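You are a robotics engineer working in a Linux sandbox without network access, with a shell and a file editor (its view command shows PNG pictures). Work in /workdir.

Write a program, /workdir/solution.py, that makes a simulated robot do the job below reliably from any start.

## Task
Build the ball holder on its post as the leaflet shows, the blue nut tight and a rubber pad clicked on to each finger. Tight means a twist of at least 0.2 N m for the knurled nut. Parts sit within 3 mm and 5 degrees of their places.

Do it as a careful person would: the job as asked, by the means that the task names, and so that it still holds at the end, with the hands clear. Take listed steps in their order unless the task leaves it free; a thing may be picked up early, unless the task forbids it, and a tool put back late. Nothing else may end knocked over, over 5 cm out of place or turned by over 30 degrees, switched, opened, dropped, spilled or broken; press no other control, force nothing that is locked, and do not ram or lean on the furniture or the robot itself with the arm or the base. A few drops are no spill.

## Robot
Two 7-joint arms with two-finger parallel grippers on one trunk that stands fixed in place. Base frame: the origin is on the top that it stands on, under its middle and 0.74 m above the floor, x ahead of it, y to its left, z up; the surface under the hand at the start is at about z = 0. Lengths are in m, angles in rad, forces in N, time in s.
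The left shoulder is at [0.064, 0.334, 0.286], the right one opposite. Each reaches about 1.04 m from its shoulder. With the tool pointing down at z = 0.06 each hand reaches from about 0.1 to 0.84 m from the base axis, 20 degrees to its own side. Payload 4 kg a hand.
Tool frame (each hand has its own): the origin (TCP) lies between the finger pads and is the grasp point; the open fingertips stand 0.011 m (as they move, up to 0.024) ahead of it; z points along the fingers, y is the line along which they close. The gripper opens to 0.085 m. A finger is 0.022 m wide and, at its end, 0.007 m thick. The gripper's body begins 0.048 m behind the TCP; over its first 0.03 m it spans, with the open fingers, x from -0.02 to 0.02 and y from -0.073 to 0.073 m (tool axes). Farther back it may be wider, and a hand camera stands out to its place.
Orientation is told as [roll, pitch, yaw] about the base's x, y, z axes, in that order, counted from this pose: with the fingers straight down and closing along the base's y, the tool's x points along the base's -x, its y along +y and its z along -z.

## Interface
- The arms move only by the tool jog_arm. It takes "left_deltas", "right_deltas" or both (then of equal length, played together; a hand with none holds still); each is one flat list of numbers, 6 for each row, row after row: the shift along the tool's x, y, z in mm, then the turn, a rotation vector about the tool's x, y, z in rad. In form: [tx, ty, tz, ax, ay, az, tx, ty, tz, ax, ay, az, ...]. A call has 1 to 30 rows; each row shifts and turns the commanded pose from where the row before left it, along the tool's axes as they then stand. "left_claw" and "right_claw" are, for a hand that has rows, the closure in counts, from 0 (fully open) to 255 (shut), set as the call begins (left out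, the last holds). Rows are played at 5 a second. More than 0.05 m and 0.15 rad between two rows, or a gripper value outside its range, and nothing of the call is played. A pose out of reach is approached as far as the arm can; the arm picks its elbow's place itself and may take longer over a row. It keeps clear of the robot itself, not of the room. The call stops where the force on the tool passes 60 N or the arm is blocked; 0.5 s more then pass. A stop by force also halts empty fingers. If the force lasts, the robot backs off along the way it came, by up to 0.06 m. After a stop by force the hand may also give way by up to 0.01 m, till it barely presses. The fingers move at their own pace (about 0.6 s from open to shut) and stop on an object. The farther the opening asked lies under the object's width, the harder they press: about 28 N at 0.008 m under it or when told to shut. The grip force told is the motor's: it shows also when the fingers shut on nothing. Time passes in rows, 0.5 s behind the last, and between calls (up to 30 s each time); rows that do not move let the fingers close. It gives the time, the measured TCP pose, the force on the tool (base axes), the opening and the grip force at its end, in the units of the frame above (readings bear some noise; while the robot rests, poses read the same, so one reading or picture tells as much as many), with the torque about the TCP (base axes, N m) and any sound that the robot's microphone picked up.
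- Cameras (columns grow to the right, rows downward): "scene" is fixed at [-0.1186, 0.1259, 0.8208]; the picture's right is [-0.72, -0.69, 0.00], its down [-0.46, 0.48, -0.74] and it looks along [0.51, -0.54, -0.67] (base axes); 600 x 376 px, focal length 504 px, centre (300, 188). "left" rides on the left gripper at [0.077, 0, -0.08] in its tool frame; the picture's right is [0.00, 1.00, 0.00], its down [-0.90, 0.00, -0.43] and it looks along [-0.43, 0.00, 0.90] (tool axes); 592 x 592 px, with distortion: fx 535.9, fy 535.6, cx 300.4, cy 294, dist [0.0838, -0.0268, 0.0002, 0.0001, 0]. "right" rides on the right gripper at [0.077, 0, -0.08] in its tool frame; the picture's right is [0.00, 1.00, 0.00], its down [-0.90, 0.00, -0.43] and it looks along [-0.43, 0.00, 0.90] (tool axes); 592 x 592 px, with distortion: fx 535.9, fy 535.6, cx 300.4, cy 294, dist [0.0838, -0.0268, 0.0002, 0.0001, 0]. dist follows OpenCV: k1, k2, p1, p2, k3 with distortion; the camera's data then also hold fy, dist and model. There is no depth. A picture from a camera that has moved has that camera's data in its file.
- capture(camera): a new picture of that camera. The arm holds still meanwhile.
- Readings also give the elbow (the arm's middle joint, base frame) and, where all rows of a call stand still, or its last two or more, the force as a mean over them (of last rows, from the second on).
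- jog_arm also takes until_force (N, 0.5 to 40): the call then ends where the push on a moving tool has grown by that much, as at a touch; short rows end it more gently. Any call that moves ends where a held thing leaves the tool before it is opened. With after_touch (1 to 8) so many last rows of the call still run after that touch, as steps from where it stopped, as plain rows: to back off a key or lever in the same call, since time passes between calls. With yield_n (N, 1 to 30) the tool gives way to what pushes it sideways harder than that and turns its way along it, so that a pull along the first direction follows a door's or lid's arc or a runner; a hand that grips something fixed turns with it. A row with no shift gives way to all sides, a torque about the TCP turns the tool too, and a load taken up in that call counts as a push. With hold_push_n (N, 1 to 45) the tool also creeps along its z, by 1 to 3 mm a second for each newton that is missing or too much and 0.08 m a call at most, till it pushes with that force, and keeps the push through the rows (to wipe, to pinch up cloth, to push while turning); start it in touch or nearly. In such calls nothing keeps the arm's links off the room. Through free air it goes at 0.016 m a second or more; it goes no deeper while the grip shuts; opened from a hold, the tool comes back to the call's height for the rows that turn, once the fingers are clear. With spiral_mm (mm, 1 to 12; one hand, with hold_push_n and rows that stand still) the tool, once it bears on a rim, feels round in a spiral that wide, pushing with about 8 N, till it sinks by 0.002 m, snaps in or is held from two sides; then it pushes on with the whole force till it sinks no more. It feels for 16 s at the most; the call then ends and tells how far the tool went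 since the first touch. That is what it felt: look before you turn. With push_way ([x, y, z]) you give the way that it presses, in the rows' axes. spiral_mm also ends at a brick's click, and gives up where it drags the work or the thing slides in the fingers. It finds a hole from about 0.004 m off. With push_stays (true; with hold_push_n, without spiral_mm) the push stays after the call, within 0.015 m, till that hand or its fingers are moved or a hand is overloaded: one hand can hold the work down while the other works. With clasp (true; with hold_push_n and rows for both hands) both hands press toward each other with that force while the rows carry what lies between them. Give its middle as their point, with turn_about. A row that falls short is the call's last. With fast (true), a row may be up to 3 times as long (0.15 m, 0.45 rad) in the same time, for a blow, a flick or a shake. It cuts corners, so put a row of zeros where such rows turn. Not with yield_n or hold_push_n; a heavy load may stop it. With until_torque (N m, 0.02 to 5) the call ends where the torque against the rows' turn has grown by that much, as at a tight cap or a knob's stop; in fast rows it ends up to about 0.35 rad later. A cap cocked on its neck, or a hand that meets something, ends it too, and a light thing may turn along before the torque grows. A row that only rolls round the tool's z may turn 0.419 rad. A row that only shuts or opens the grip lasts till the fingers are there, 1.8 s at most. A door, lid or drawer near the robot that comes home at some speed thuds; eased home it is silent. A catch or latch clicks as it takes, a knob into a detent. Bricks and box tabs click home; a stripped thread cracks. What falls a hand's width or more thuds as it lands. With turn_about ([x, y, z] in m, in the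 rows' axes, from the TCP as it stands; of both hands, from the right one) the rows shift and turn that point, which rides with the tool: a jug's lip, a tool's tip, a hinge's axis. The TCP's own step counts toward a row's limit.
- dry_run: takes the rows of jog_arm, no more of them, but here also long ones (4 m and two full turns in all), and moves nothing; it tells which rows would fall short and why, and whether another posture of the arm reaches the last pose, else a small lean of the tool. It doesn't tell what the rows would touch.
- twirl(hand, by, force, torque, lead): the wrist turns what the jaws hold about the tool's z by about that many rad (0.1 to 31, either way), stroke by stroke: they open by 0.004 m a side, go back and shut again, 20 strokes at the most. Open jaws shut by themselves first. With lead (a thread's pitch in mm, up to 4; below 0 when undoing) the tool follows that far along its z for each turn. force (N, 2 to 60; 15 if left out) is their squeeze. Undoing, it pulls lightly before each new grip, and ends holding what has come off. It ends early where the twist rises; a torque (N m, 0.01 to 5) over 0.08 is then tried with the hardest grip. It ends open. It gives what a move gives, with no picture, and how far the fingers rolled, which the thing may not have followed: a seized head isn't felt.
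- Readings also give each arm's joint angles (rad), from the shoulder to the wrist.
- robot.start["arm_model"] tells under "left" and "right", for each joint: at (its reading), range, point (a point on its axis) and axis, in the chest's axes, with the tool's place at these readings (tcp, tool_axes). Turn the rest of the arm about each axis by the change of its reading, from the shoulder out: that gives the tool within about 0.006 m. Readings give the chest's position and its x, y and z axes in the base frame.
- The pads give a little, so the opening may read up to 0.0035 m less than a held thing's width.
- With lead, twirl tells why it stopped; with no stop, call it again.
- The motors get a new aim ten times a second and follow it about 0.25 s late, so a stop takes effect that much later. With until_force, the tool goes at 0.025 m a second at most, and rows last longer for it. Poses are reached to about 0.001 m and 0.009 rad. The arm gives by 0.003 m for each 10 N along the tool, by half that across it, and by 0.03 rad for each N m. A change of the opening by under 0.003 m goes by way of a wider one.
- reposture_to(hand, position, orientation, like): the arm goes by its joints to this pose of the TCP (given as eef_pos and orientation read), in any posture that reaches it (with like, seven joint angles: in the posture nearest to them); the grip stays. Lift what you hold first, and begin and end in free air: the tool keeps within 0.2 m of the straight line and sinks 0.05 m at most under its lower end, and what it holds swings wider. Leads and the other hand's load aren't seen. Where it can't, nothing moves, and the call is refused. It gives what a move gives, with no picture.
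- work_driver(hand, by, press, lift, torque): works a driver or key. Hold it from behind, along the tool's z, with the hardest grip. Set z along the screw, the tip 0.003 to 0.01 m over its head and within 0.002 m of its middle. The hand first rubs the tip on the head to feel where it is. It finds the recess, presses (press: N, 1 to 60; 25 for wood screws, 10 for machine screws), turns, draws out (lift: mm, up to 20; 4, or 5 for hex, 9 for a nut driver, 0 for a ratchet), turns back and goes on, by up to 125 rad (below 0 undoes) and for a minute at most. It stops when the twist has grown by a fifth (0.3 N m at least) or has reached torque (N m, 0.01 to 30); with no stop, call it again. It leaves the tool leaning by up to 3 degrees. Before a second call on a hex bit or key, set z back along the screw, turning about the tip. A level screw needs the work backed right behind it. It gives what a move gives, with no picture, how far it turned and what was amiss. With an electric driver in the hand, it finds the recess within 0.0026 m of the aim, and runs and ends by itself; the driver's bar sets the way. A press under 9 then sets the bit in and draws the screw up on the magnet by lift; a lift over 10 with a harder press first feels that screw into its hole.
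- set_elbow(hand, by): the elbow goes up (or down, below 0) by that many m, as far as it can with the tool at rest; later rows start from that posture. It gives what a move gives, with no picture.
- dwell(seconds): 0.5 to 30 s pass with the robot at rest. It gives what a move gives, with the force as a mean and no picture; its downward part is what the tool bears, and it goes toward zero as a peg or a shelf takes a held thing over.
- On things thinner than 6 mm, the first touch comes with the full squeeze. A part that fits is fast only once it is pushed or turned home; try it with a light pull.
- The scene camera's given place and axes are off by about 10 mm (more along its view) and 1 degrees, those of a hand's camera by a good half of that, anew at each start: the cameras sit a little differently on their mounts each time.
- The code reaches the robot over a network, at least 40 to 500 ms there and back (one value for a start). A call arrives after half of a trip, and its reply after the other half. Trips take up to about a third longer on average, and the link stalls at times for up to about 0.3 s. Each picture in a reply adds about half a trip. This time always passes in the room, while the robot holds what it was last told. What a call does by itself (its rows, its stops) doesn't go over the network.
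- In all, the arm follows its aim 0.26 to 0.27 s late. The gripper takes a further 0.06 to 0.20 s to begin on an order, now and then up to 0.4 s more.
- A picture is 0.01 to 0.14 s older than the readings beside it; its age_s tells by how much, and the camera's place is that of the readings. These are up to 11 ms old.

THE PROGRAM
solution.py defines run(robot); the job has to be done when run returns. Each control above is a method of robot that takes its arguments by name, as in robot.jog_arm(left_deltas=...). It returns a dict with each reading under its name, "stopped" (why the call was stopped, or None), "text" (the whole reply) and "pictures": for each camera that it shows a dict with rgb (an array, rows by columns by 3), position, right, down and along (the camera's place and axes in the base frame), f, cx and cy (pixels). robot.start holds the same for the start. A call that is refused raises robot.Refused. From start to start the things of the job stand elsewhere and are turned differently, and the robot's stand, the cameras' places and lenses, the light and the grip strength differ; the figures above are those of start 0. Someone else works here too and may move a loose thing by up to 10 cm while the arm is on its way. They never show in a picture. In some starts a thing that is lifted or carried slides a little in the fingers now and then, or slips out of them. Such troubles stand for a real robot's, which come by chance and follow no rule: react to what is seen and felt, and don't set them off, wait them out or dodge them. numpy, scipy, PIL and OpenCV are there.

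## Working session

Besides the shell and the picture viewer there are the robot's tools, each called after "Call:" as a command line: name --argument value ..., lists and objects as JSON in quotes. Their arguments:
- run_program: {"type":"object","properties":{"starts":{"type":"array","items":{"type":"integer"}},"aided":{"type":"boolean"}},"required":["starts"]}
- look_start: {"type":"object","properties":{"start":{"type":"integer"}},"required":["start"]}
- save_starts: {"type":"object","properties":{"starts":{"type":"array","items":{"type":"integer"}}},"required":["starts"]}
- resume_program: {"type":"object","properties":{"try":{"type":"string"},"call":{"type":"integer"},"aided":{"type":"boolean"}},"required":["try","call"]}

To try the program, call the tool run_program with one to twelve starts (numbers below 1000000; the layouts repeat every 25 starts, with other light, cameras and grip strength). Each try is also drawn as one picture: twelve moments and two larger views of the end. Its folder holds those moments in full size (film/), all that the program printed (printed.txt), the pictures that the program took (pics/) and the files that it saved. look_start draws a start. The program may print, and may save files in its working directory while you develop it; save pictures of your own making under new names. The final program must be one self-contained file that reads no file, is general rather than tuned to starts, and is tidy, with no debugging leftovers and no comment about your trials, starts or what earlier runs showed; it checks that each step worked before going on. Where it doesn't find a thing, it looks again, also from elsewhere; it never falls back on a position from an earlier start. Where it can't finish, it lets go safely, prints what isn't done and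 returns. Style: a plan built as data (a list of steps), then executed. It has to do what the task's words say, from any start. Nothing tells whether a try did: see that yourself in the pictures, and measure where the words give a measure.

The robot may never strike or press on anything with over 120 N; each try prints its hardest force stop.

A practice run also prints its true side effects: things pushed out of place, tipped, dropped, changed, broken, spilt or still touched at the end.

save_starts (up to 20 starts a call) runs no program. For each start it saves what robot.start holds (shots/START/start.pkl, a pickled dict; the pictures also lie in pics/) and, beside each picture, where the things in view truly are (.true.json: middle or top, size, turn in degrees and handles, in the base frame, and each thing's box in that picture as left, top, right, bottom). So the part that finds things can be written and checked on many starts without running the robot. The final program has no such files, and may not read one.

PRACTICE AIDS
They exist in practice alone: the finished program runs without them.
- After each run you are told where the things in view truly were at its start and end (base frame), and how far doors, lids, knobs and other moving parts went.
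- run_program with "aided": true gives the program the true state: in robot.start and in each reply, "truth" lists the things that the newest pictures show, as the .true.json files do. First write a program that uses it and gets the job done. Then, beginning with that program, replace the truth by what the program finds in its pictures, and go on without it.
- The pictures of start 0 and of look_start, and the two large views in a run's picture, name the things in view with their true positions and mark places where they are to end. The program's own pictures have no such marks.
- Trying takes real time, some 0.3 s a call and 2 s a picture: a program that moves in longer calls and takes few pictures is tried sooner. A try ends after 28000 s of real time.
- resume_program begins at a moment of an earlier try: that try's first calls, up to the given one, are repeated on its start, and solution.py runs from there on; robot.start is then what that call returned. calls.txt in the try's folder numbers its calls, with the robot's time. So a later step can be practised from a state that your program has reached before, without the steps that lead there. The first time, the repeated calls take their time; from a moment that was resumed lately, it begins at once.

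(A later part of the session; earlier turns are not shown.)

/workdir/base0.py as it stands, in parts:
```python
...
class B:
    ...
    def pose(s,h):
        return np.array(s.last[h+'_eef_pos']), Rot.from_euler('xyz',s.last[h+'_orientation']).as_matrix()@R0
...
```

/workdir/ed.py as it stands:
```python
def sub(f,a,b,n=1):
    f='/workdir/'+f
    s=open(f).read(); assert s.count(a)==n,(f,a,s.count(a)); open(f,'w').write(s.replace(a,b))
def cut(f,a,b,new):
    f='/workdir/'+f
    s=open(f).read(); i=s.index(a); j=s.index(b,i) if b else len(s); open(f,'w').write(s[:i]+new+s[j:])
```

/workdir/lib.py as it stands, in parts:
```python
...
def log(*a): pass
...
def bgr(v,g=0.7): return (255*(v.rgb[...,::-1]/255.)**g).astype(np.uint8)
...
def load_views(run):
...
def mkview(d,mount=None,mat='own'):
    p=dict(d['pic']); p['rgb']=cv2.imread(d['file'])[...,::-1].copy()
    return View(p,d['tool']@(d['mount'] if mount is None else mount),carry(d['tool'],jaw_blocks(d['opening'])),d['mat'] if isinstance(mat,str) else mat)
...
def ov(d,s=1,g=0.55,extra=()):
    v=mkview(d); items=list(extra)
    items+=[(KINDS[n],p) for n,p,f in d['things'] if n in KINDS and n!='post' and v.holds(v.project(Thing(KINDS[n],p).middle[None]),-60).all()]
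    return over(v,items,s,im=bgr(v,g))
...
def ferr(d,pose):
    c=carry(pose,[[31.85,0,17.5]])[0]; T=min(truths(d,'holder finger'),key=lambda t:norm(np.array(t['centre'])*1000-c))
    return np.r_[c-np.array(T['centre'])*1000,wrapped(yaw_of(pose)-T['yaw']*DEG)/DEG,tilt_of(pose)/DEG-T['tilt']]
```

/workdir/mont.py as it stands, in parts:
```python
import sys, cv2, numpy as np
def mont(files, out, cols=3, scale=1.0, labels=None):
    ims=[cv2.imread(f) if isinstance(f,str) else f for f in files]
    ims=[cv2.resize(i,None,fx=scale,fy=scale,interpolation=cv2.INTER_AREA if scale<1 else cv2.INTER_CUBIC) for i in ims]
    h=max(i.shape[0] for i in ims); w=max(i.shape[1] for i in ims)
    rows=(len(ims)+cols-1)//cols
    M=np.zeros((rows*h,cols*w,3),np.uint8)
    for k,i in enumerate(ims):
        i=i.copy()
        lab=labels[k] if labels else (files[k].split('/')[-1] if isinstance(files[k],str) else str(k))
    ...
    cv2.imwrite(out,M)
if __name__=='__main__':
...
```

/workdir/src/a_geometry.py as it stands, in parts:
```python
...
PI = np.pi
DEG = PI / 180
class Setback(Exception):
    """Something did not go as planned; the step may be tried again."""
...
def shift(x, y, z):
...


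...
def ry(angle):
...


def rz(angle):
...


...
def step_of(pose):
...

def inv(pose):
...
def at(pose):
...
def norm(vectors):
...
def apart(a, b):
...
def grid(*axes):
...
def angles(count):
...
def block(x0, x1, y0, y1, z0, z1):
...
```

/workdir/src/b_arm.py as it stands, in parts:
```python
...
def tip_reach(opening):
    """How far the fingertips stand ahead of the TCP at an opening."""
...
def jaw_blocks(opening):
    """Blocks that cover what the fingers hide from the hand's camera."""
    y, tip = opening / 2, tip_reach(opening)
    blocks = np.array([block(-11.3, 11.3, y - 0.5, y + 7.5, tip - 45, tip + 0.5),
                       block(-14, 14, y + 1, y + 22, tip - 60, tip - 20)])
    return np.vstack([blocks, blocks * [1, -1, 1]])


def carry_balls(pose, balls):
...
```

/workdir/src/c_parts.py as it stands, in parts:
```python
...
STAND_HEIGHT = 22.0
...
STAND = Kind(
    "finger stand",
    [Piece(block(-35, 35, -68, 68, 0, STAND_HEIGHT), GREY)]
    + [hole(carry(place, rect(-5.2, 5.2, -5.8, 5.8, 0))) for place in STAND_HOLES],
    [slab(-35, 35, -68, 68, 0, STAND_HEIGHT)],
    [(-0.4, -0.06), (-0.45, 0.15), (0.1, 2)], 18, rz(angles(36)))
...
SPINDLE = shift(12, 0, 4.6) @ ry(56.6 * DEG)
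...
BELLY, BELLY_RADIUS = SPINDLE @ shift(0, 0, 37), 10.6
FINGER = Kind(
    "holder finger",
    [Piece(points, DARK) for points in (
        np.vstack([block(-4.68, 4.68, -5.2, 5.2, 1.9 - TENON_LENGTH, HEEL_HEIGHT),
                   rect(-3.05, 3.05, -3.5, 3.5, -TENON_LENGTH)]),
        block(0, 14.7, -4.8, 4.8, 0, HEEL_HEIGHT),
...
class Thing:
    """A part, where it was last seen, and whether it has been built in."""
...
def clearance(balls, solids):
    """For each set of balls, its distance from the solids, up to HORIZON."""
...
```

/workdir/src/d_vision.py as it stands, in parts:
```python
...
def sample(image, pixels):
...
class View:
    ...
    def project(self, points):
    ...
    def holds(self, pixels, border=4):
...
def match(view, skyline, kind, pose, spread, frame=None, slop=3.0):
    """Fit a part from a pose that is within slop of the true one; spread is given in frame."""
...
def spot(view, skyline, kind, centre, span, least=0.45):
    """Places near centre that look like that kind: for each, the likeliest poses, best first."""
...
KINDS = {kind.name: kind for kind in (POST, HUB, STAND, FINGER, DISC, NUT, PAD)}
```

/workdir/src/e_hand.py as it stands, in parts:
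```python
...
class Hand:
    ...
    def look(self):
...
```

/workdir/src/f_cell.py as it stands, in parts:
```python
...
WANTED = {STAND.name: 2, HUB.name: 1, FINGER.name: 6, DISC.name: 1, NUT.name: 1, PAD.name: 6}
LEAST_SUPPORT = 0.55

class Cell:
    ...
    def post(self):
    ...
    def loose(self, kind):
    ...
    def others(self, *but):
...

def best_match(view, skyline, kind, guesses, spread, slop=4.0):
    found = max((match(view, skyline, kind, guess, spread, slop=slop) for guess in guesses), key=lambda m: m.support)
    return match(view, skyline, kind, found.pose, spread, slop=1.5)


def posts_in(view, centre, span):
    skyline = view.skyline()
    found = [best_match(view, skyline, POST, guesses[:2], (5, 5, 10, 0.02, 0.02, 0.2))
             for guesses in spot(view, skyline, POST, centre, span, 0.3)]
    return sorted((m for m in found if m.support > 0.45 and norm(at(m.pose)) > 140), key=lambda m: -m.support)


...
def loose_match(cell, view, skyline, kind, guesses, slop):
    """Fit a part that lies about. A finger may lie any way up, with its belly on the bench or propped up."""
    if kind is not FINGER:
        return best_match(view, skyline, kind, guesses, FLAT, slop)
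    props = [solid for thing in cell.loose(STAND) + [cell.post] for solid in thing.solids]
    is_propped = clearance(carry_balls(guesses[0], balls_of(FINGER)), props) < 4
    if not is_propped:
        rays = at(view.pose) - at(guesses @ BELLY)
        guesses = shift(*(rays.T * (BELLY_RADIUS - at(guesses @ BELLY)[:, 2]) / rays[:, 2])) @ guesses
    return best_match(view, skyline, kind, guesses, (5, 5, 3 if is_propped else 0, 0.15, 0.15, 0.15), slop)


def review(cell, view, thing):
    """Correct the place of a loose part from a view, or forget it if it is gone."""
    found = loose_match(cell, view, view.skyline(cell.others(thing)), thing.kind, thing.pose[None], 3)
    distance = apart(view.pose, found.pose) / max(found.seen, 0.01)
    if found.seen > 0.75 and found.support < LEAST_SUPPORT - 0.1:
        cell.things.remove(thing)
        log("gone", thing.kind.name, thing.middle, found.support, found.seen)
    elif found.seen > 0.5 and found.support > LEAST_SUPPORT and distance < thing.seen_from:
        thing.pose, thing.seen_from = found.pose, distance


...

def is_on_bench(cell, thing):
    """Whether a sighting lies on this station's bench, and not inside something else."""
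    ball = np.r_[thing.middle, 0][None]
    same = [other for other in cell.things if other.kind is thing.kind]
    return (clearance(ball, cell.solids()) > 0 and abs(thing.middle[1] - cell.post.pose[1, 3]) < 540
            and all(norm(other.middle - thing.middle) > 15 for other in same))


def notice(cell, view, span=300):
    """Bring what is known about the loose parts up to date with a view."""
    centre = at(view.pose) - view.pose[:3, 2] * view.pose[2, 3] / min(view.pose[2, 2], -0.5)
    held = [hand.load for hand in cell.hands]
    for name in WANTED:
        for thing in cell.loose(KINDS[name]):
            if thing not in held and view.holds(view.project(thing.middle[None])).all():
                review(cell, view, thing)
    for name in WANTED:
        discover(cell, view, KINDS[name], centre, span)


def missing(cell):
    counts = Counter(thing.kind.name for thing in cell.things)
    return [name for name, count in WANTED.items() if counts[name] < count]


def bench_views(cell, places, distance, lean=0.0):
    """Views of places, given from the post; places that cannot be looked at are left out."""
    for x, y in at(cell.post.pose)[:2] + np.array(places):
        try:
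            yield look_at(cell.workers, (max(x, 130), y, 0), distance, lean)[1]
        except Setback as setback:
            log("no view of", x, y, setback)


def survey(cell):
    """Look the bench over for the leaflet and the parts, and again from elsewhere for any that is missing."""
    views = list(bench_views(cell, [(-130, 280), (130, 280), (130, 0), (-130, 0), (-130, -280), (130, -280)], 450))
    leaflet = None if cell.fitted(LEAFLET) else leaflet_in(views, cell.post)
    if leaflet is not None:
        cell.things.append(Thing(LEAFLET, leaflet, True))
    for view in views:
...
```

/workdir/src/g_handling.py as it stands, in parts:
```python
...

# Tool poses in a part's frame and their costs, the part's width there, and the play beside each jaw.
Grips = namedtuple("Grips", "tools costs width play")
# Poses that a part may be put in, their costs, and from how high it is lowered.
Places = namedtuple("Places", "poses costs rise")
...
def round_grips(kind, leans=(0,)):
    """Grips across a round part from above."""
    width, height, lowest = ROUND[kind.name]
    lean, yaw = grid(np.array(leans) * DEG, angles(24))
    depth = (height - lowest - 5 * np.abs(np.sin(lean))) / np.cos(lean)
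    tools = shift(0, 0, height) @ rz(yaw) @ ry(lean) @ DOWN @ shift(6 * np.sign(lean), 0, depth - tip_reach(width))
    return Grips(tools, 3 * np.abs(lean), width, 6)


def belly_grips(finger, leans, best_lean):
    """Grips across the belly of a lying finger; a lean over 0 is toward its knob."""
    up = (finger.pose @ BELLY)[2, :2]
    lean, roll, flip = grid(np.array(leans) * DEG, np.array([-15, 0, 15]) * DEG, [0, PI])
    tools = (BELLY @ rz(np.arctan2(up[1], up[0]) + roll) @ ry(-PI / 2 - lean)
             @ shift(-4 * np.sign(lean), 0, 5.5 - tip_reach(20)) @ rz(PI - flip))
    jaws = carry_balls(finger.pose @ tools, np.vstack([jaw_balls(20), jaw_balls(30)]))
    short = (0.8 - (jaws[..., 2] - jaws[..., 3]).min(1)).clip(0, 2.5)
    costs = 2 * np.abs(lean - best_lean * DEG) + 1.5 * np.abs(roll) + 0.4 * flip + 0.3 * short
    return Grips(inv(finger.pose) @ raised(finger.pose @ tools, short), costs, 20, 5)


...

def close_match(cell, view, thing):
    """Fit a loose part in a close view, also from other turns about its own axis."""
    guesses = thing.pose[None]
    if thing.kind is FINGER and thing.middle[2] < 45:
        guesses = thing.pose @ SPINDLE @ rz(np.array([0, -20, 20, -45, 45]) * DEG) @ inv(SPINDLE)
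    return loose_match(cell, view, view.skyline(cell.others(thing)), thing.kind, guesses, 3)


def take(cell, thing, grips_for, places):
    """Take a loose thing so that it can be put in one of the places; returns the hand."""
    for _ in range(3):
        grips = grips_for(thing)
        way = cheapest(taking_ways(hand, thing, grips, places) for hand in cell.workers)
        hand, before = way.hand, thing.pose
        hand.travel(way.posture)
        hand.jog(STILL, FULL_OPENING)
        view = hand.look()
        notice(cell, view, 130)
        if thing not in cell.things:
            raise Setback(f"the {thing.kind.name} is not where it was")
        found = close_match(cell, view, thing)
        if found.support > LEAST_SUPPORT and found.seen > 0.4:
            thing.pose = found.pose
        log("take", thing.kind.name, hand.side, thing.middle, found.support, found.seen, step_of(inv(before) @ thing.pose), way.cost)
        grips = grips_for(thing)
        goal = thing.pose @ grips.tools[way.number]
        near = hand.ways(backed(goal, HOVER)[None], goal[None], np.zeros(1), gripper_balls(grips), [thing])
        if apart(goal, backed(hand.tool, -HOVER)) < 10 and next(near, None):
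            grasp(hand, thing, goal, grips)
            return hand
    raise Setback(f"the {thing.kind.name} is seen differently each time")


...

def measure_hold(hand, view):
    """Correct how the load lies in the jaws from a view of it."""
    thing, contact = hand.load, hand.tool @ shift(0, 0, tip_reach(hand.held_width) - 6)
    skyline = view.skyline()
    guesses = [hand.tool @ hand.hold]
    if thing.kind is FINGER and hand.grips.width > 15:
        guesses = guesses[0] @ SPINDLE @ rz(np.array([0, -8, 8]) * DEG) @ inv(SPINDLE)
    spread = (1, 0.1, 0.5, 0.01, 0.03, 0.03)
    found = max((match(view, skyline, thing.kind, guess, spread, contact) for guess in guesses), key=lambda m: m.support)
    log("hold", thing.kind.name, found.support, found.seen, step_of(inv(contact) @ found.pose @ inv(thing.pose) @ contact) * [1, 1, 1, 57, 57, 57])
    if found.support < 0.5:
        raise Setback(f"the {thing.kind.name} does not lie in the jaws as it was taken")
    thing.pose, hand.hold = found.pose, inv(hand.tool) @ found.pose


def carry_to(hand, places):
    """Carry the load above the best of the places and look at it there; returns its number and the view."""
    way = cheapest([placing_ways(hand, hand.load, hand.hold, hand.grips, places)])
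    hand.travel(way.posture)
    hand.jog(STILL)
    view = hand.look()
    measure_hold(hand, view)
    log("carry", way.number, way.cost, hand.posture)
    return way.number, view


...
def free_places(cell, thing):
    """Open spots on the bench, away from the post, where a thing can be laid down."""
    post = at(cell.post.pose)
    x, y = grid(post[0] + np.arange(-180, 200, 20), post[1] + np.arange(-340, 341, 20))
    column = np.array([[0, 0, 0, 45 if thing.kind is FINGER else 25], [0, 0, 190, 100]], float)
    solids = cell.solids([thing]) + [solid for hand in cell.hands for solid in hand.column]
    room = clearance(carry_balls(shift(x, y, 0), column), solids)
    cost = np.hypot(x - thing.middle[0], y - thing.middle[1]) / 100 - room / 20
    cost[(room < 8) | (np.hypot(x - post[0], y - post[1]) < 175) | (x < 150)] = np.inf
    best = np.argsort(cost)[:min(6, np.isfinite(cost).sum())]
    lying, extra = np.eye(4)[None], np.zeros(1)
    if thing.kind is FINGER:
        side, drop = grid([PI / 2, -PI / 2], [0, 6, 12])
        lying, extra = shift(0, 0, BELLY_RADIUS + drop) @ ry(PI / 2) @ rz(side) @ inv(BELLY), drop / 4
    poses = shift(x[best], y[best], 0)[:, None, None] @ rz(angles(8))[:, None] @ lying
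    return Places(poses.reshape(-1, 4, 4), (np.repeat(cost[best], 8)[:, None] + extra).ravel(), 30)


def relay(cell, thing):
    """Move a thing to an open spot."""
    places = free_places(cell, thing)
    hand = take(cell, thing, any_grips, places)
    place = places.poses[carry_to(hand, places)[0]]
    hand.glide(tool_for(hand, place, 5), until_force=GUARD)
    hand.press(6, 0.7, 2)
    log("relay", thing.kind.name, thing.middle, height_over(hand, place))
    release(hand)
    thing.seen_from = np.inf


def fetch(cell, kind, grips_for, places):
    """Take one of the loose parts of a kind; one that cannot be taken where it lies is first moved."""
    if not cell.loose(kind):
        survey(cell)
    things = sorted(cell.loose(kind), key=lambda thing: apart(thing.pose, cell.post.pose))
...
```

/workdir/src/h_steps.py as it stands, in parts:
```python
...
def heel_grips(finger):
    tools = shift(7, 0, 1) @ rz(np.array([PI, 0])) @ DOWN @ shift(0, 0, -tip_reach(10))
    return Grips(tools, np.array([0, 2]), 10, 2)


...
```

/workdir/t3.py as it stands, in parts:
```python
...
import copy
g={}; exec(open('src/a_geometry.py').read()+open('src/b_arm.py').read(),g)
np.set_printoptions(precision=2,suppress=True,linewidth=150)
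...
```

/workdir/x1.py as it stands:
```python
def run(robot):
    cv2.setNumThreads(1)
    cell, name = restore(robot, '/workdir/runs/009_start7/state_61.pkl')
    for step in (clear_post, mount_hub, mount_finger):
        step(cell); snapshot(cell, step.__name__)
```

View /workdir/view/a.png

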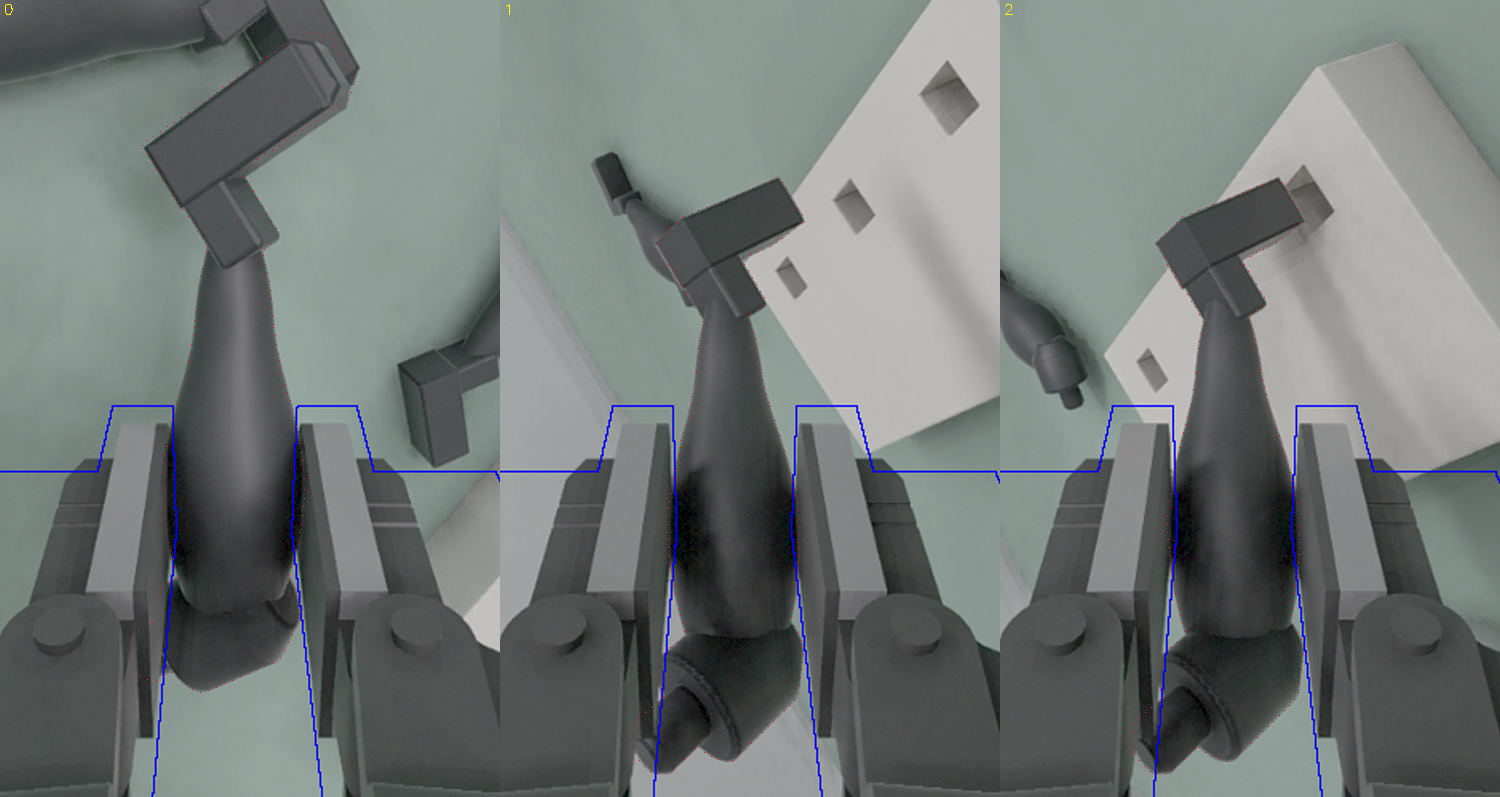

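```bash
cd /workdir && python3 - <<'E'
from ed import *
cut('src/f_cell.py','def review','def is_on_bench','''def sightings(cell, view, kind, known, span):
    """The parts of a kind around the middle of a view, best first."""
    skyline = view.skyline(cell.others(*known))
    centre = at(view.pose) - view.pose[:3, 2] * view.pose[2, 3] / min(view.pose[2, 2], -0.5)
    found = [loose_match(cell, view, skyline, kind, thing.pose[None], 3) for thing in known]
    for guesses in spot(view, np.where(skyline > 25, skyline, 0), kind, centre, span):
        middle = Thing(kind, guesses[0]).middle
        if not any(m.support > 0.88 and norm(Thing(kind, m.pose).middle - middle) < 12 for m in found):
            ray = at(view.pose) - middle
            floor = sample(skyline, view.project(middle[None])[None])[0, 0].clip(0, STAND_HEIGHT) * (kind is not STAND)
            found.append(loose_match(cell, view, skyline, kind, shift(*(ray * floor / ray[2])) @ guesses, 4))
    return found[:len(known)], sorted(found, key=lambda m: -m.support * min(m.seen + 0.2, 1))


''')
cut('src/f_cell.py','def is_on_bench','def missing','''def notice(cell, view, span=300):
    """Bring what is known about the loose parts up to date with a view."""
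    for kind in (KINDS[name] for name in WANTED):
        known = [t for t in cell.loose(kind) if view.holds(view.project(t.middle[None]), -20).all()
                 and all(t is not hand.load for hand in cell.hands)]
        checks, found = sightings(cell, view, kind, known, span)
        gone = [t for t, m in zip(known, checks) if m.seen > 0.75 and m.support < LEAST_SUPPORT]
        taken = []
        for m in found:
            middle, distance = Thing(kind, m.pose).middle, apart(view.pose, m.pose) / max(m.seen, 0.01)
            if m.support < LEAST_SUPPORT or m.seen < 0.55 or any(norm(middle - other) < 19 for other in taken):
                continue
            taken.append(middle)
            same = [t for t in cell.loose(kind) if norm(t.middle - middle) < 19]
            if not same and is_on_bench(cell, middle, gone):
                same = sorted(gone, key=lambda t: norm(t.middle - middle)) or [Thing(kind, m.pose)]
                cell.things = cell.others(same[0]) + same[:1]
                log("new", kind.name, middle, m.support, m.seen, len(gone))
            if same and (same[0] in gone or distance < 1.2 * same[0].seen_from):
                same[0].pose, same[0].seen_from = m.pose, distance
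                gone = [t for t in gone if t is not same[0]]
        cell.things = cell.others(*gone)
        if gone:  # dev
            log("gone", kind.name, [t.middle for t in gone])


def is_on_bench(cell, middle, ignore):
    """Whether a sighting lies on this station's bench, and not inside something else."""
    return clearance(np.r_[middle, 0][None], cell.solids(ignore)) > 0 and abs(middle[1] - cell.post.pose[1, 3]) < 540


''')
sub('src/f_cell.py','LEAST_SUPPORT = 0.55','LEAST_SUPPORT = 0.6')
cut('src/g_handling.py','def measure_hold','def carry_to','''def measure_hold(hand, view):
    """Correct how the load lies in the jaws from a view of it."""
    thing, contact = hand.load, hand.tool @ shift(0, 0, tip_reach(hand.held_width) - 6)
    guesses = contact @ ry(np.array([0, -6, 6]) * DEG) @ inv(contact) @ hand.tool @ hand.hold
    skyline = view.skyline()
    if thing.kind is FINGER:
        skyline = np.where(view.skyline(hand.cell.others(thing), FINGER) > -99, 999, skyline)
    if thing.kind is FINGER and hand.grips.width > 15:
        guesses = (guesses[:, None] @ SPINDLE @ rz(np.array([0, -12, 12]) * DEG) @ inv(SPINDLE)).reshape(-1, 4, 4)
    found = best_match(view, skyline, thing.kind, guesses, hand.grips.give, frame=contact)
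    log("hold", thing.kind.name, found.support, found.seen, step_of(inv(contact) @ found.pose @ inv(thing.pose) @ contact) * [1, 1, 1, 57, 57, 57])
    if found.support < LEAST_SUPPORT:
        raise Setback(f"the {thing.kind.name} does not lie in the jaws as it was taken")
    thing.pose, hand.hold = found.pose, inv(hand.tool) @ found.pose


''')
sub('src/g_handling.py','view.skyline(hand.cell.others(thing), FINGER)','view.skyline([t for t in hand.cell.others(thing) if t.kind is FINGER])')
sub('src/g_handling.py','''# Tool poses in a part's frame and their costs, the part's width there, and the play beside each jaw.
Grips = namedtuple("Grips", "tools costs width play")''','''# Tool poses in a part's frame and their costs, the part's width there, the play beside each
# open jaw, and how far the part may shift and turn along the tool's axes as it is gripped.
Grips = namedtuple("Grips", "tools costs width play give")''')
sub('src/g_handling.py','width, 6)','width, 6, (1, 0.1, 0.3, 0.003, 0.02, 0.03))')
sub('src/g_handling.py','costs, 20, 5)','costs, 20.6, 5, (2, 0.1, 2, 0.1, 0.1, 0.1))')
sub('src/h_steps.py','''    return Grips(tools, np.array([0, 2]), 10, 2)''','''    return Grips(tools, np.array([0, 2]), 9.6, 2, (1, 0.1, 0.5, 0.005, 0.05, 0.01))''')
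cut('src/f_cell.py','def best_match','def posts_in','''def best_match(view, skyline, kind, guesses, spread, slop=4.0, frame=None):
    found = max((match(view, skyline, kind, guess, spread, frame, slop) for guess in guesses), key=lambda m: m.support)
    return match(view, skyline, kind, found.pose, spread, frame, 1.5)


''')
cut('src/g_handling.py','    post = at(cell.post.pose)','\n\ndef relay','''    post = at(cell.post.pose)
    x, y = grid(post[0] + np.arange(-180, 200, 20), post[1] + np.arange(-340, 341, 20))
    column = np.array([[0, 0, 0, 55 if thing.kind is FINGER else 25], [0, 0, 190, 100]], float)
    solids = cell.solids([thing]) + [solid for hand in cell.hands for solid in hand.column]
    room = clearance(carry_balls(shift(x, y, 0), column), solids)
    cost = np.hypot(x - thing.middle[0], y - thing.middle[1]) / 100 - room / 15
    cost[(room < 5) | (np.hypot(x - post[0], y - post[1]) < 165) | (x < 150)] = np.inf
    best = np.argsort(cost)[:min(6, np.isfinite(cost).sum())]
    lying, extra = np.eye(4)[None], np.zeros(1)
    if thing.kind is FINGER:
        side, drop = grid([PI / 2, -PI / 2], [0, 6, 12])
        lying, extra = shift(10, 0, BELLY_RADIUS + drop) @ ry(83 * DEG) @ rz(side) @ inv(BELLY), drop / 4
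    poses = shift(x[best], y[best], 0)[:, None, None] @ rz(angles(8))[:, None] @ lying
    return Places(poses.reshape(-1, 4, 4), (np.repeat(cost[best], 8)[:, None] + extra).ravel(), 30)
''')
cut('src/g_handling.py','def close_match','def take','')
sub('src/g_handling.py','''        view = hand.look()
        notice(cell, view, 130)
        if thing not in cell.things:
            raise Setback(f"the {thing.kind.name} is not where it was")
        found = close_match(cell, view, thing)
        if found.support > LEAST_SUPPORT and found.seen > 0.4:
            thing.pose = found.pose
        log("take", thing.kind.name, hand.side, thing.middle, found.support, found.seen, step_of(inv(before) @ thing.pose), way.cost)
''','''        thing.seen_from = np.inf
        notice(cell, hand.look(), 130)
        log("take", thing.kind.name, hand.side, thing.middle, thing.seen_from, step_of(inv(before) @ thing.pose), way.cost)
        if thing.seen_from == np.inf:
            cell.things = cell.others(thing)
            raise Setback(f"the {thing.kind.name} is not where it was")
''')
sub('src/f_cell.py','''    is_propped = clearance''','''    if len(guesses) == 1:
        guesses = guesses[0] @ SPINDLE @ rz(np.array([0, -20, 20]) * DEG) @ inv(SPINDLE)
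    is_propped = clearance''')
sub('src/b_arm.py','''    blocks = np.array([block(-11.3, 11.3, y - 0.5, y + 7.5, tip - 45, tip + 0.5),
                       block(-14, 14, y + 1, y + 22, tip - 60, tip - 20)])''','''    blocks = np.array([block(-11, 11, y + 0.3, y + 7, tip - 38, tip - 0.5),
                       block(-14, 14, y + 4, y + 14, tip - 60, tip - 18),
                       block(-18, 18, y + 4, 70, tip - 75, tip - 40)])''')
E
python3 t5.py; python3 - <<'E'
from lib import *
ds=load_views('010_start7'); ims=[]
for i in (0,9,12):
    v=mkview(ds[i]); sk=v.skyline(); im=bgr(v,.5); im[(sk>900)&(cv2.erode((sk>900).astype(np.uint8),np.ones((3,3)))==0)]=(255,0,0); ims.append(im[300:])
mont(ims,'view/a.png',3,0.8)
E
python3 build.py dev x1.py
```

```text
0 9.7 {'finger stand': 2, 'hub': 1, 'holder finger': 6, 'rubber pad': 6, 'clamp disc': 1, 'knurled nut': 1} []
5 8.1 {'hub': 1, 'holder finger': 6, 'rubber pad': 6, 'finger stand': 2, 'knurled nut': 1, 'clamp disc': 1} []
7 9.1 {'finger stand': 2, 'holder finger': 6, 'rubber pad': 6, 'hub': 1, 'knurled nut': 1, 'clamp disc': 1} []
8 9.2 {'finger stand': 2, 'holder finger': 6, 'knurled nut': 1, 'rubber pad': 6, 'hub': 1, 'clamp disc': 1} []
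20 15.0 {'holder finger': 6, 'knurled nut': 1, 'rubber pad': 6, 'finger stand': 2, 'hub': 1, 'clamp disc': 1} []
21 14.9 {'finger stand': 2, 'holder finger': 6, 'clamp disc': 1, 'rubber pad': 6, 'hub': 1, 'knurled nut': 1} []
1450 lines
```

View /workdir/view/a.png

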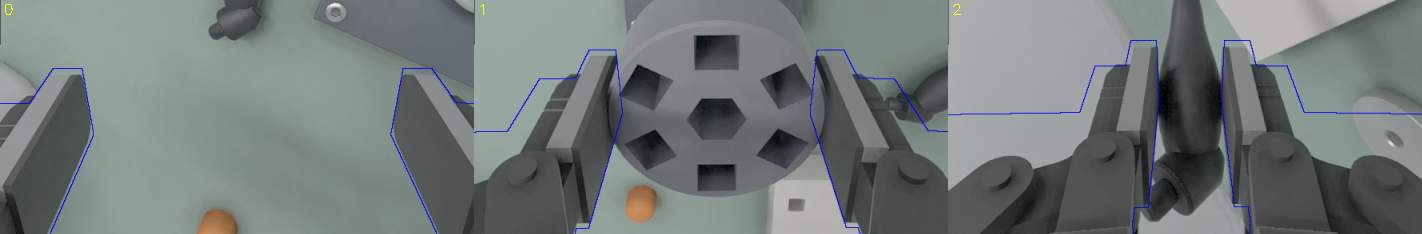

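Call:
resume_program --try "009_start7" --call 61 --aided true

```text
start 7: the program ran to its end; ended at 372 s after 158 calls; force stops 0; side effects: none; picture: runs/012_start7/film.png
truly, at the start (base frame, m): holder hub middle [0.427, -0.026, 0.013], turned 42.0 degrees; holder finger middle [0.248, 0.119, 0.009], turned 60.0 degrees; holder finger middle [0.131, 0.088, 0.01], turned -106.0 degrees; holder finger middle [0.041, 0.207, 0.01], turned 17.0 degrees; holder finger middle [0.412, -0.204, 0.009], turned -104.0 degrees; holder finger middle [0.172, -0.161, 0.009], turned -35.0 degrees; clamp disc middle [0.437, -0.362, 0.004], turned 151.0 degrees; knurled nut middle [0.075, -0.171, 0.008], turned 172.0 degrees; rubber pad middle [0.283, -0.047, 0.009], turned 22.0 degrees; rubber pad middle [0.346, 0.215, 0.009], turned -160.0 degrees; rubber pad middle [0.146, -0.075, 0.009], turned -74.0 degrees; rubber pad middle [0.057, -0.218, 0.009], turned 19.0 degrees; rubber pad middle [0.326, -0.209, 0.009], turned -177.0 degrees; leaflet middle [0.604, -0.133, 0.133], turned -89.0 degrees; parts bin middle [0.59, 0.195, 0.063], turned -88.0 degrees; finger stand middle [0.324, 0.084, 0.011], turned -91.0 degrees
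truly, at the end (base frame, m): holder hub middle [0.265, -0.13, 0.047], turned 30.0 degrees; holder finger middle [0.248, 0.119, 0.009], turned 60.0 degrees; holder finger middle [0.131, 0.088, 0.01], turned -106.0 degrees; holder finger middle [0.041, 0.207, 0.01], turned 17.0 degrees; holder finger middle [0.26, -0.489, 0.009], turned 66.0 degrees; holder finger middle [0.412, -0.204, 0.009], turned -104.0 degrees; holder finger middle [0.268, 0.141, 0.04], turned 175.0 degrees; clamp disc middle [0.437, -0.362, 0.004], turned 151.0 degrees; knurled nut middle [0.075, -0.171, 0.008], turned 172.0 degrees; rubber pad middle [0.447, -0.111, 0.009], turned 62.0 degrees; rubber pad middle [0.346, 0.215, 0.009], turned -160.0 degrees; rubber pad middle [0.245, 0.049, 0.009], turned -63.0 degrees; rubber pad middle [0.057, -0.218, 0.009], turned 19.0 degrees; rubber pad middle [0.447, -0.271, 0.009], turned -135.0 degrees; finger stand middle [0.316, 0.089, 0.011], turned -95.0 degrees; air coupling middle [0.32, 0.37, 0.024], turned -90.0 degrees
Traceback (most recent call last):
  File "solution.py", line 1447, in run
    try: _run(Proxy(robot))
         ~~~~^^^^^^^^^^^^^^
  File "solution.py", line 1390, in run
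    step(cell); snapshot(cell, step.__name__)
    ~~~~^^^^^^
  File "solution.py", line 1370, in mount_finger
    hand = take(cell, finger, heel_grips, places)
  File "solution.py", line 1171, in take
    raise Setback(f"the {thing.kind.name} is not where it was")
<run_path>.Setback: the holder finger is not where it was

t 372.1 cpu 39 calls 219
```

```bash
cd /workdir && cut -c1-200 runs/012_start7/log.txt | grep -v "^ \|Trace\|rubber" | head -50; tail -14 runs/012_start7/trace.txt | sed 's/right joints.*z of//; s/left joints.*z of//; s/(.* hand).*//' | cut -c1-220; python3 - <<'E'
from lib import *
ds=load_views('012_start7')
mont([ov(d) for d in ds[-4:]],'view/a.png',4,0.65)
for d in ds:
    if d['load']==FINGER.name: print(d['call'],ferr(d,d['tool']@d['hold']))
E
```

```text
[64 113] take holder finger left [ 176.55 -172.67   10.6 ] 205.01 [  5.21 -16.05  -5.5    0.42  -0.02   0.65] 8.48
[69 122] grasp holder finger 20.80 [ 0.2 -0.3  0.3]
[74 128] hold holder finger 0.91 0.82 [ 0.75 -0.37 -0.29  2.18  0.81  0.36]
[74 128] carry 37 3.92 [ 0.07  1.12 -1.32  2.09 -2.22 -0.9  -0.27]
[76 133] relay holder finger [184.8   19.74  16.35] -0.47
[92 156] carry 1 0.64 [ 0.61  0.96 -0.49  1.28 -2.67 -1.01 -0.64]
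[112 194] carry 16 1.81 [ 0.62  0.58 -0.49  2.19 -2.58 -0.5   0.03]
[132 223] carry 1 -0.15 [ 0.82  1.08 -0.5   1.02 -2.5  -0.92 -0.59]
[137 232] == snapshot clear_post
[140 236] take hub left [426.92 -25.76  10.  ] 209.63 [0.27 0.04 0.   0.   0.   0.  ] 2.22
[145 244] grasp hub 57.90 [ 0.6 -0.6  2.7]
[151 249] hold hub 0.87 0.87 [ 0.99 -0.12 -0.19 -0.29  0.09  0.06]
[151 249] carry 0 1.06 [ 0.65  0.82 -0.91  1.53 -2.45 -1.14 -0.65]
[156 258] probe [0. 0. 0.] False -4.83 [-0.7 -0.8  0.1]
[157 263] seat False 0.77 [-2.3  2.5  6. ] [ 0.   -0.01  0.  ]
[161 268] hub 0.74 [-0.15  0.57  1.    0.    0.   -0.11]
[161 268] == snapshot mount_hub
[167 285] take holder finger right [182.09  18.39  10.6 ] 246.04 [-0.54 -3.06  2.03  0.28 -0.02  0.1 ] 9.57
[172 297] take holder finger left [181.77  18.74  10.6 ] 219.18 [-0.53  0.04  0.17 -0.03  0.   -0.02] 10.43
[177 305] grasp holder finger 21.20 [ 0.  -0.2  0.7]
[183 320] hold holder finger 0.83 0.87 [ 0.15  0.1   0.29 -3.93 -2.29 -2.51]
[183 320] carry 4 5.89 [ 1.48  1.03  0.01  1.74  0.59  1.53 -0.86]
[183 320] stand 0.95 0.17 [ 0.4  -1.09  0.    0.    0.   -0.15]
[191 329] probe [0. 0. 0.] True -0.56 [-0.2 -0.1  1.4]
[195 335] probe [1. 0. 0.] True -0.50 [-0.6  0.   0.9]
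[199 340] probe [0.5  0.87 0.  ] True -0.64 [0.3 0.8 0.8]
[203 346] probe [-0.5   0.87  0.  ] True -0.62 [0.3 0.5 0.3]
[207 352] probe [-1.  0.  0.] True -0.72 [ 0.4 -0.5  1.6]
[211 359] probe [-0.5  -0.87  0.  ] False -3.64 [ 0.7  1.4 -0.2]
[212 363] seat True 1.04 [-0.4 -0.1  0.6] [-0.04 -0.01 -0.02]
[216 367] == snapshot stood
[219 372] gone holder finger ([261.33 129.65  47.97])
[219 372] take holder finger left [261.33 129.65  47.97] inf [ 0.  0.  0.  0. -0.  0.] 8.39
<run_path>.Setback: the holder finger is not where it was

[206 349.2] jog_arm {'left_deltas': [-0.29, -0.28, -0.45, -0.01, 0.0, -0.01, 2], 'until_force': 5.0} -> [254.5 110.   72.5] w20.7 F[-0.1, 0.1, -0.3] M[0.01, 0.0, -0.03] : [4.363, -1.222]
[207 352.5] jog_arm {'left_deltas': [3.01, 5.44, 1.9, 0.0, -0.0, 0.0, 14], 'until_force': 2.5} -> [253.5 110.   68.9] w20.7 F[0.4, -0.5, 1.6] M[0.03, -0.09, -0.01] : [4.363, -1.222] | stopped in row 14 
[208 353.5] jog_arm {'left_deltas': [-1.92, -2.69, -0.18, 0.0, 0.0, 0.0, 2], 'until_force': 5.0} -> [253.9 110.9  72.4] w20.7 F[0.1, 0.3, -0.2] M[-0.01, -0.02, 0.01] : [4.363, -1.222]
[209 354.5] jog_arm {'left_deltas': [0.0, 0.4, -0.09, 0.0, -0.0, -0.01, 2], 'until_force': 5.0} -> [253.3 111.4  71. ] w20.7 F[0.4, -0.1, -0.1] M[0.0, -0.02, 0.0] : [4.363, -1.222]
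[210 355.5] jog_arm {'left_deltas': [0.04, -1.14, -0.55, -0.01, -0.0, 0.0, 2], 'until_force': 5.0} -> [253.9 110.7  72.3] w20.7 F[0.5, 0.0, 0.0] M[0.01, 0.02, 0.01] : [4.363, -1.222]
[211 358.9] jog_arm {'left_deltas': [3.01, 5.45, 1.85, 0.0, -0.0, -0.0, 14], 'until_force': 2.5} -> [253.5 109.9  66.1] w20.7 F[0.7, 1.4, -0.2] M[0.02, -0.03, 0.05] : [4.363, -1.222]
[212 363.1] jog_arm {'left_deltas': [8.2, 14.56, 5.05, 0.0, 0.0, 0.0, 18], 'until_force': 5} -> [253.2 109.8  51.5] w20.7 F[-0.4, -0.1, 0.6] M[-0.04, -0.01, -0.02] : [4.363, -1.396] | stopped in row 18 
[213 364.1] jog_arm {'left_deltas': [0.0, 0.0, 0.0, 0.0, 0.0, 0.0, 1], 'left_claw': 158} -> [253.6 110.8  51.5] w33.0 F[0.52, -0.08, -0.18] M[0.03, 0.0, 0.03] : [4.363, -1.396]
[214 365.7] jog_arm {'left_deltas': [-0.0, 0.0, -20.0, 0.0, 0.0, -0.0, 5], 'until_force': 5.0} -> [241.9  94.5  57.1] w33.0 F[-0.1, 0.4, -0.5] M[0.0, 0.02, -0.02] : [4.363, -1.222]
[215 366.9] jog_arm {'left_deltas': [0.0, -0.0, -40.0, 0.0, 0.0, -0.0, 3]} -> [219.5  63.5  69.2] w33.0 F[-0.6, 0.6, -0.2] M[0.03, 0.01, 0.01] : [4.363, -1.047]
[216 366.9] capture {'camera': 'left'}
[217 370.7] reposture_to {'position': [0.297, 0.129, 0.129], 'orientation': [0.0, 0.001, 3.135]} -> [297.5 129.6 128.9] w33.0 F[-0.3, 0.8, 0.1] M[0.0, -0.02, 0.01] dq0.02 
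[218 372.1] jog_arm {'left_deltas': [0.0, 0.0, 0.0, 0.0, 0.0, 0.0, 1], 'left_claw': 0} -> [297.4 129.4 128.8] w85.0 F[0.31, 0.2, -0.01] M[-0.05, -0.01, 0.03] : [5.236, -3.84]
[219 372.1] capture {'camera': 'left'}
74 [0.19 0.16 1.26 0.86 2.07]
183 [ 0.77 -1.43  0.2   0.16 -0.6 ]
187 [ 0.5  -0.48 -0.76  4.13 -0.77]
```

View /workdir/view/a.png

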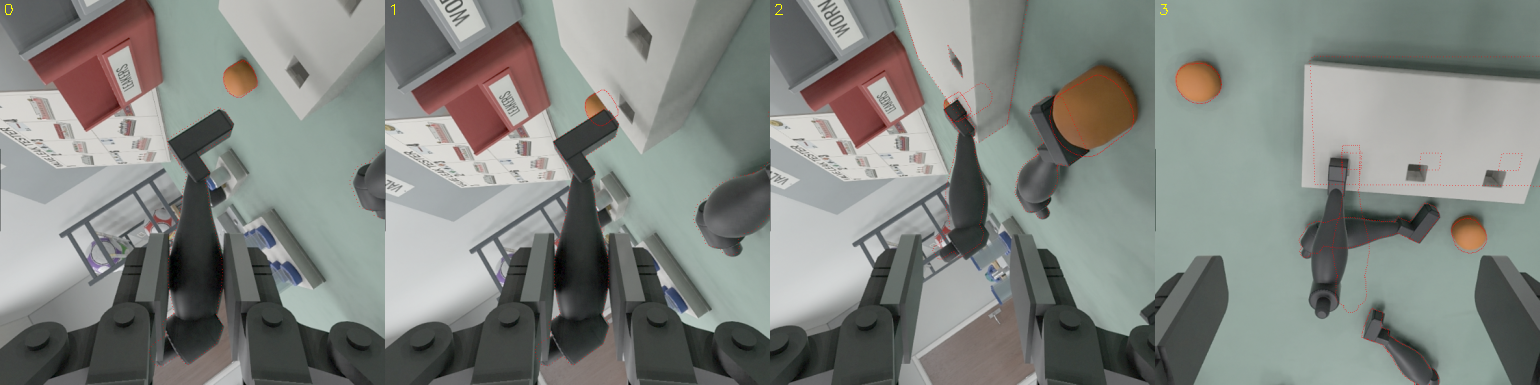

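```bash
cd /workdir; wc -l src/*.py; ls
```

```text
  140 src/a_geometry.py
  103 src/b_arm.py
  173 src/c_parts.py
  209 src/d_vision.py
  226 src/e_hand.py
  238 src/f_cell.py
  193 src/g_handling.py
   94 src/h_steps.py
    7 src/z_plan.py
 1383 total
FM.pkl
FS.pkl
M8.pkl
P1.pkl
P2.pkl
P3.pkl
base0.py
build.py
cal1.py
cal2.py
cal3.py
cal4.py
col.py
det.py
dev.py
ed.py
fake.py
fm.py
fm2.py
he0.pkl
kin_t.py
lib.py
mont.py
off.py
pics
runs
shots
solution.py
src
start0
t1.py
t2.py
t3.py
t4.py
t5.py
t6.py
t7.py
t8.py
t9.py
view
world0.pkl
world20.pkl
world21.pkl
world5.pkl
world7.pkl
world8.pkl
x1.py
x2.py
x_touch.py
zoom.py
```

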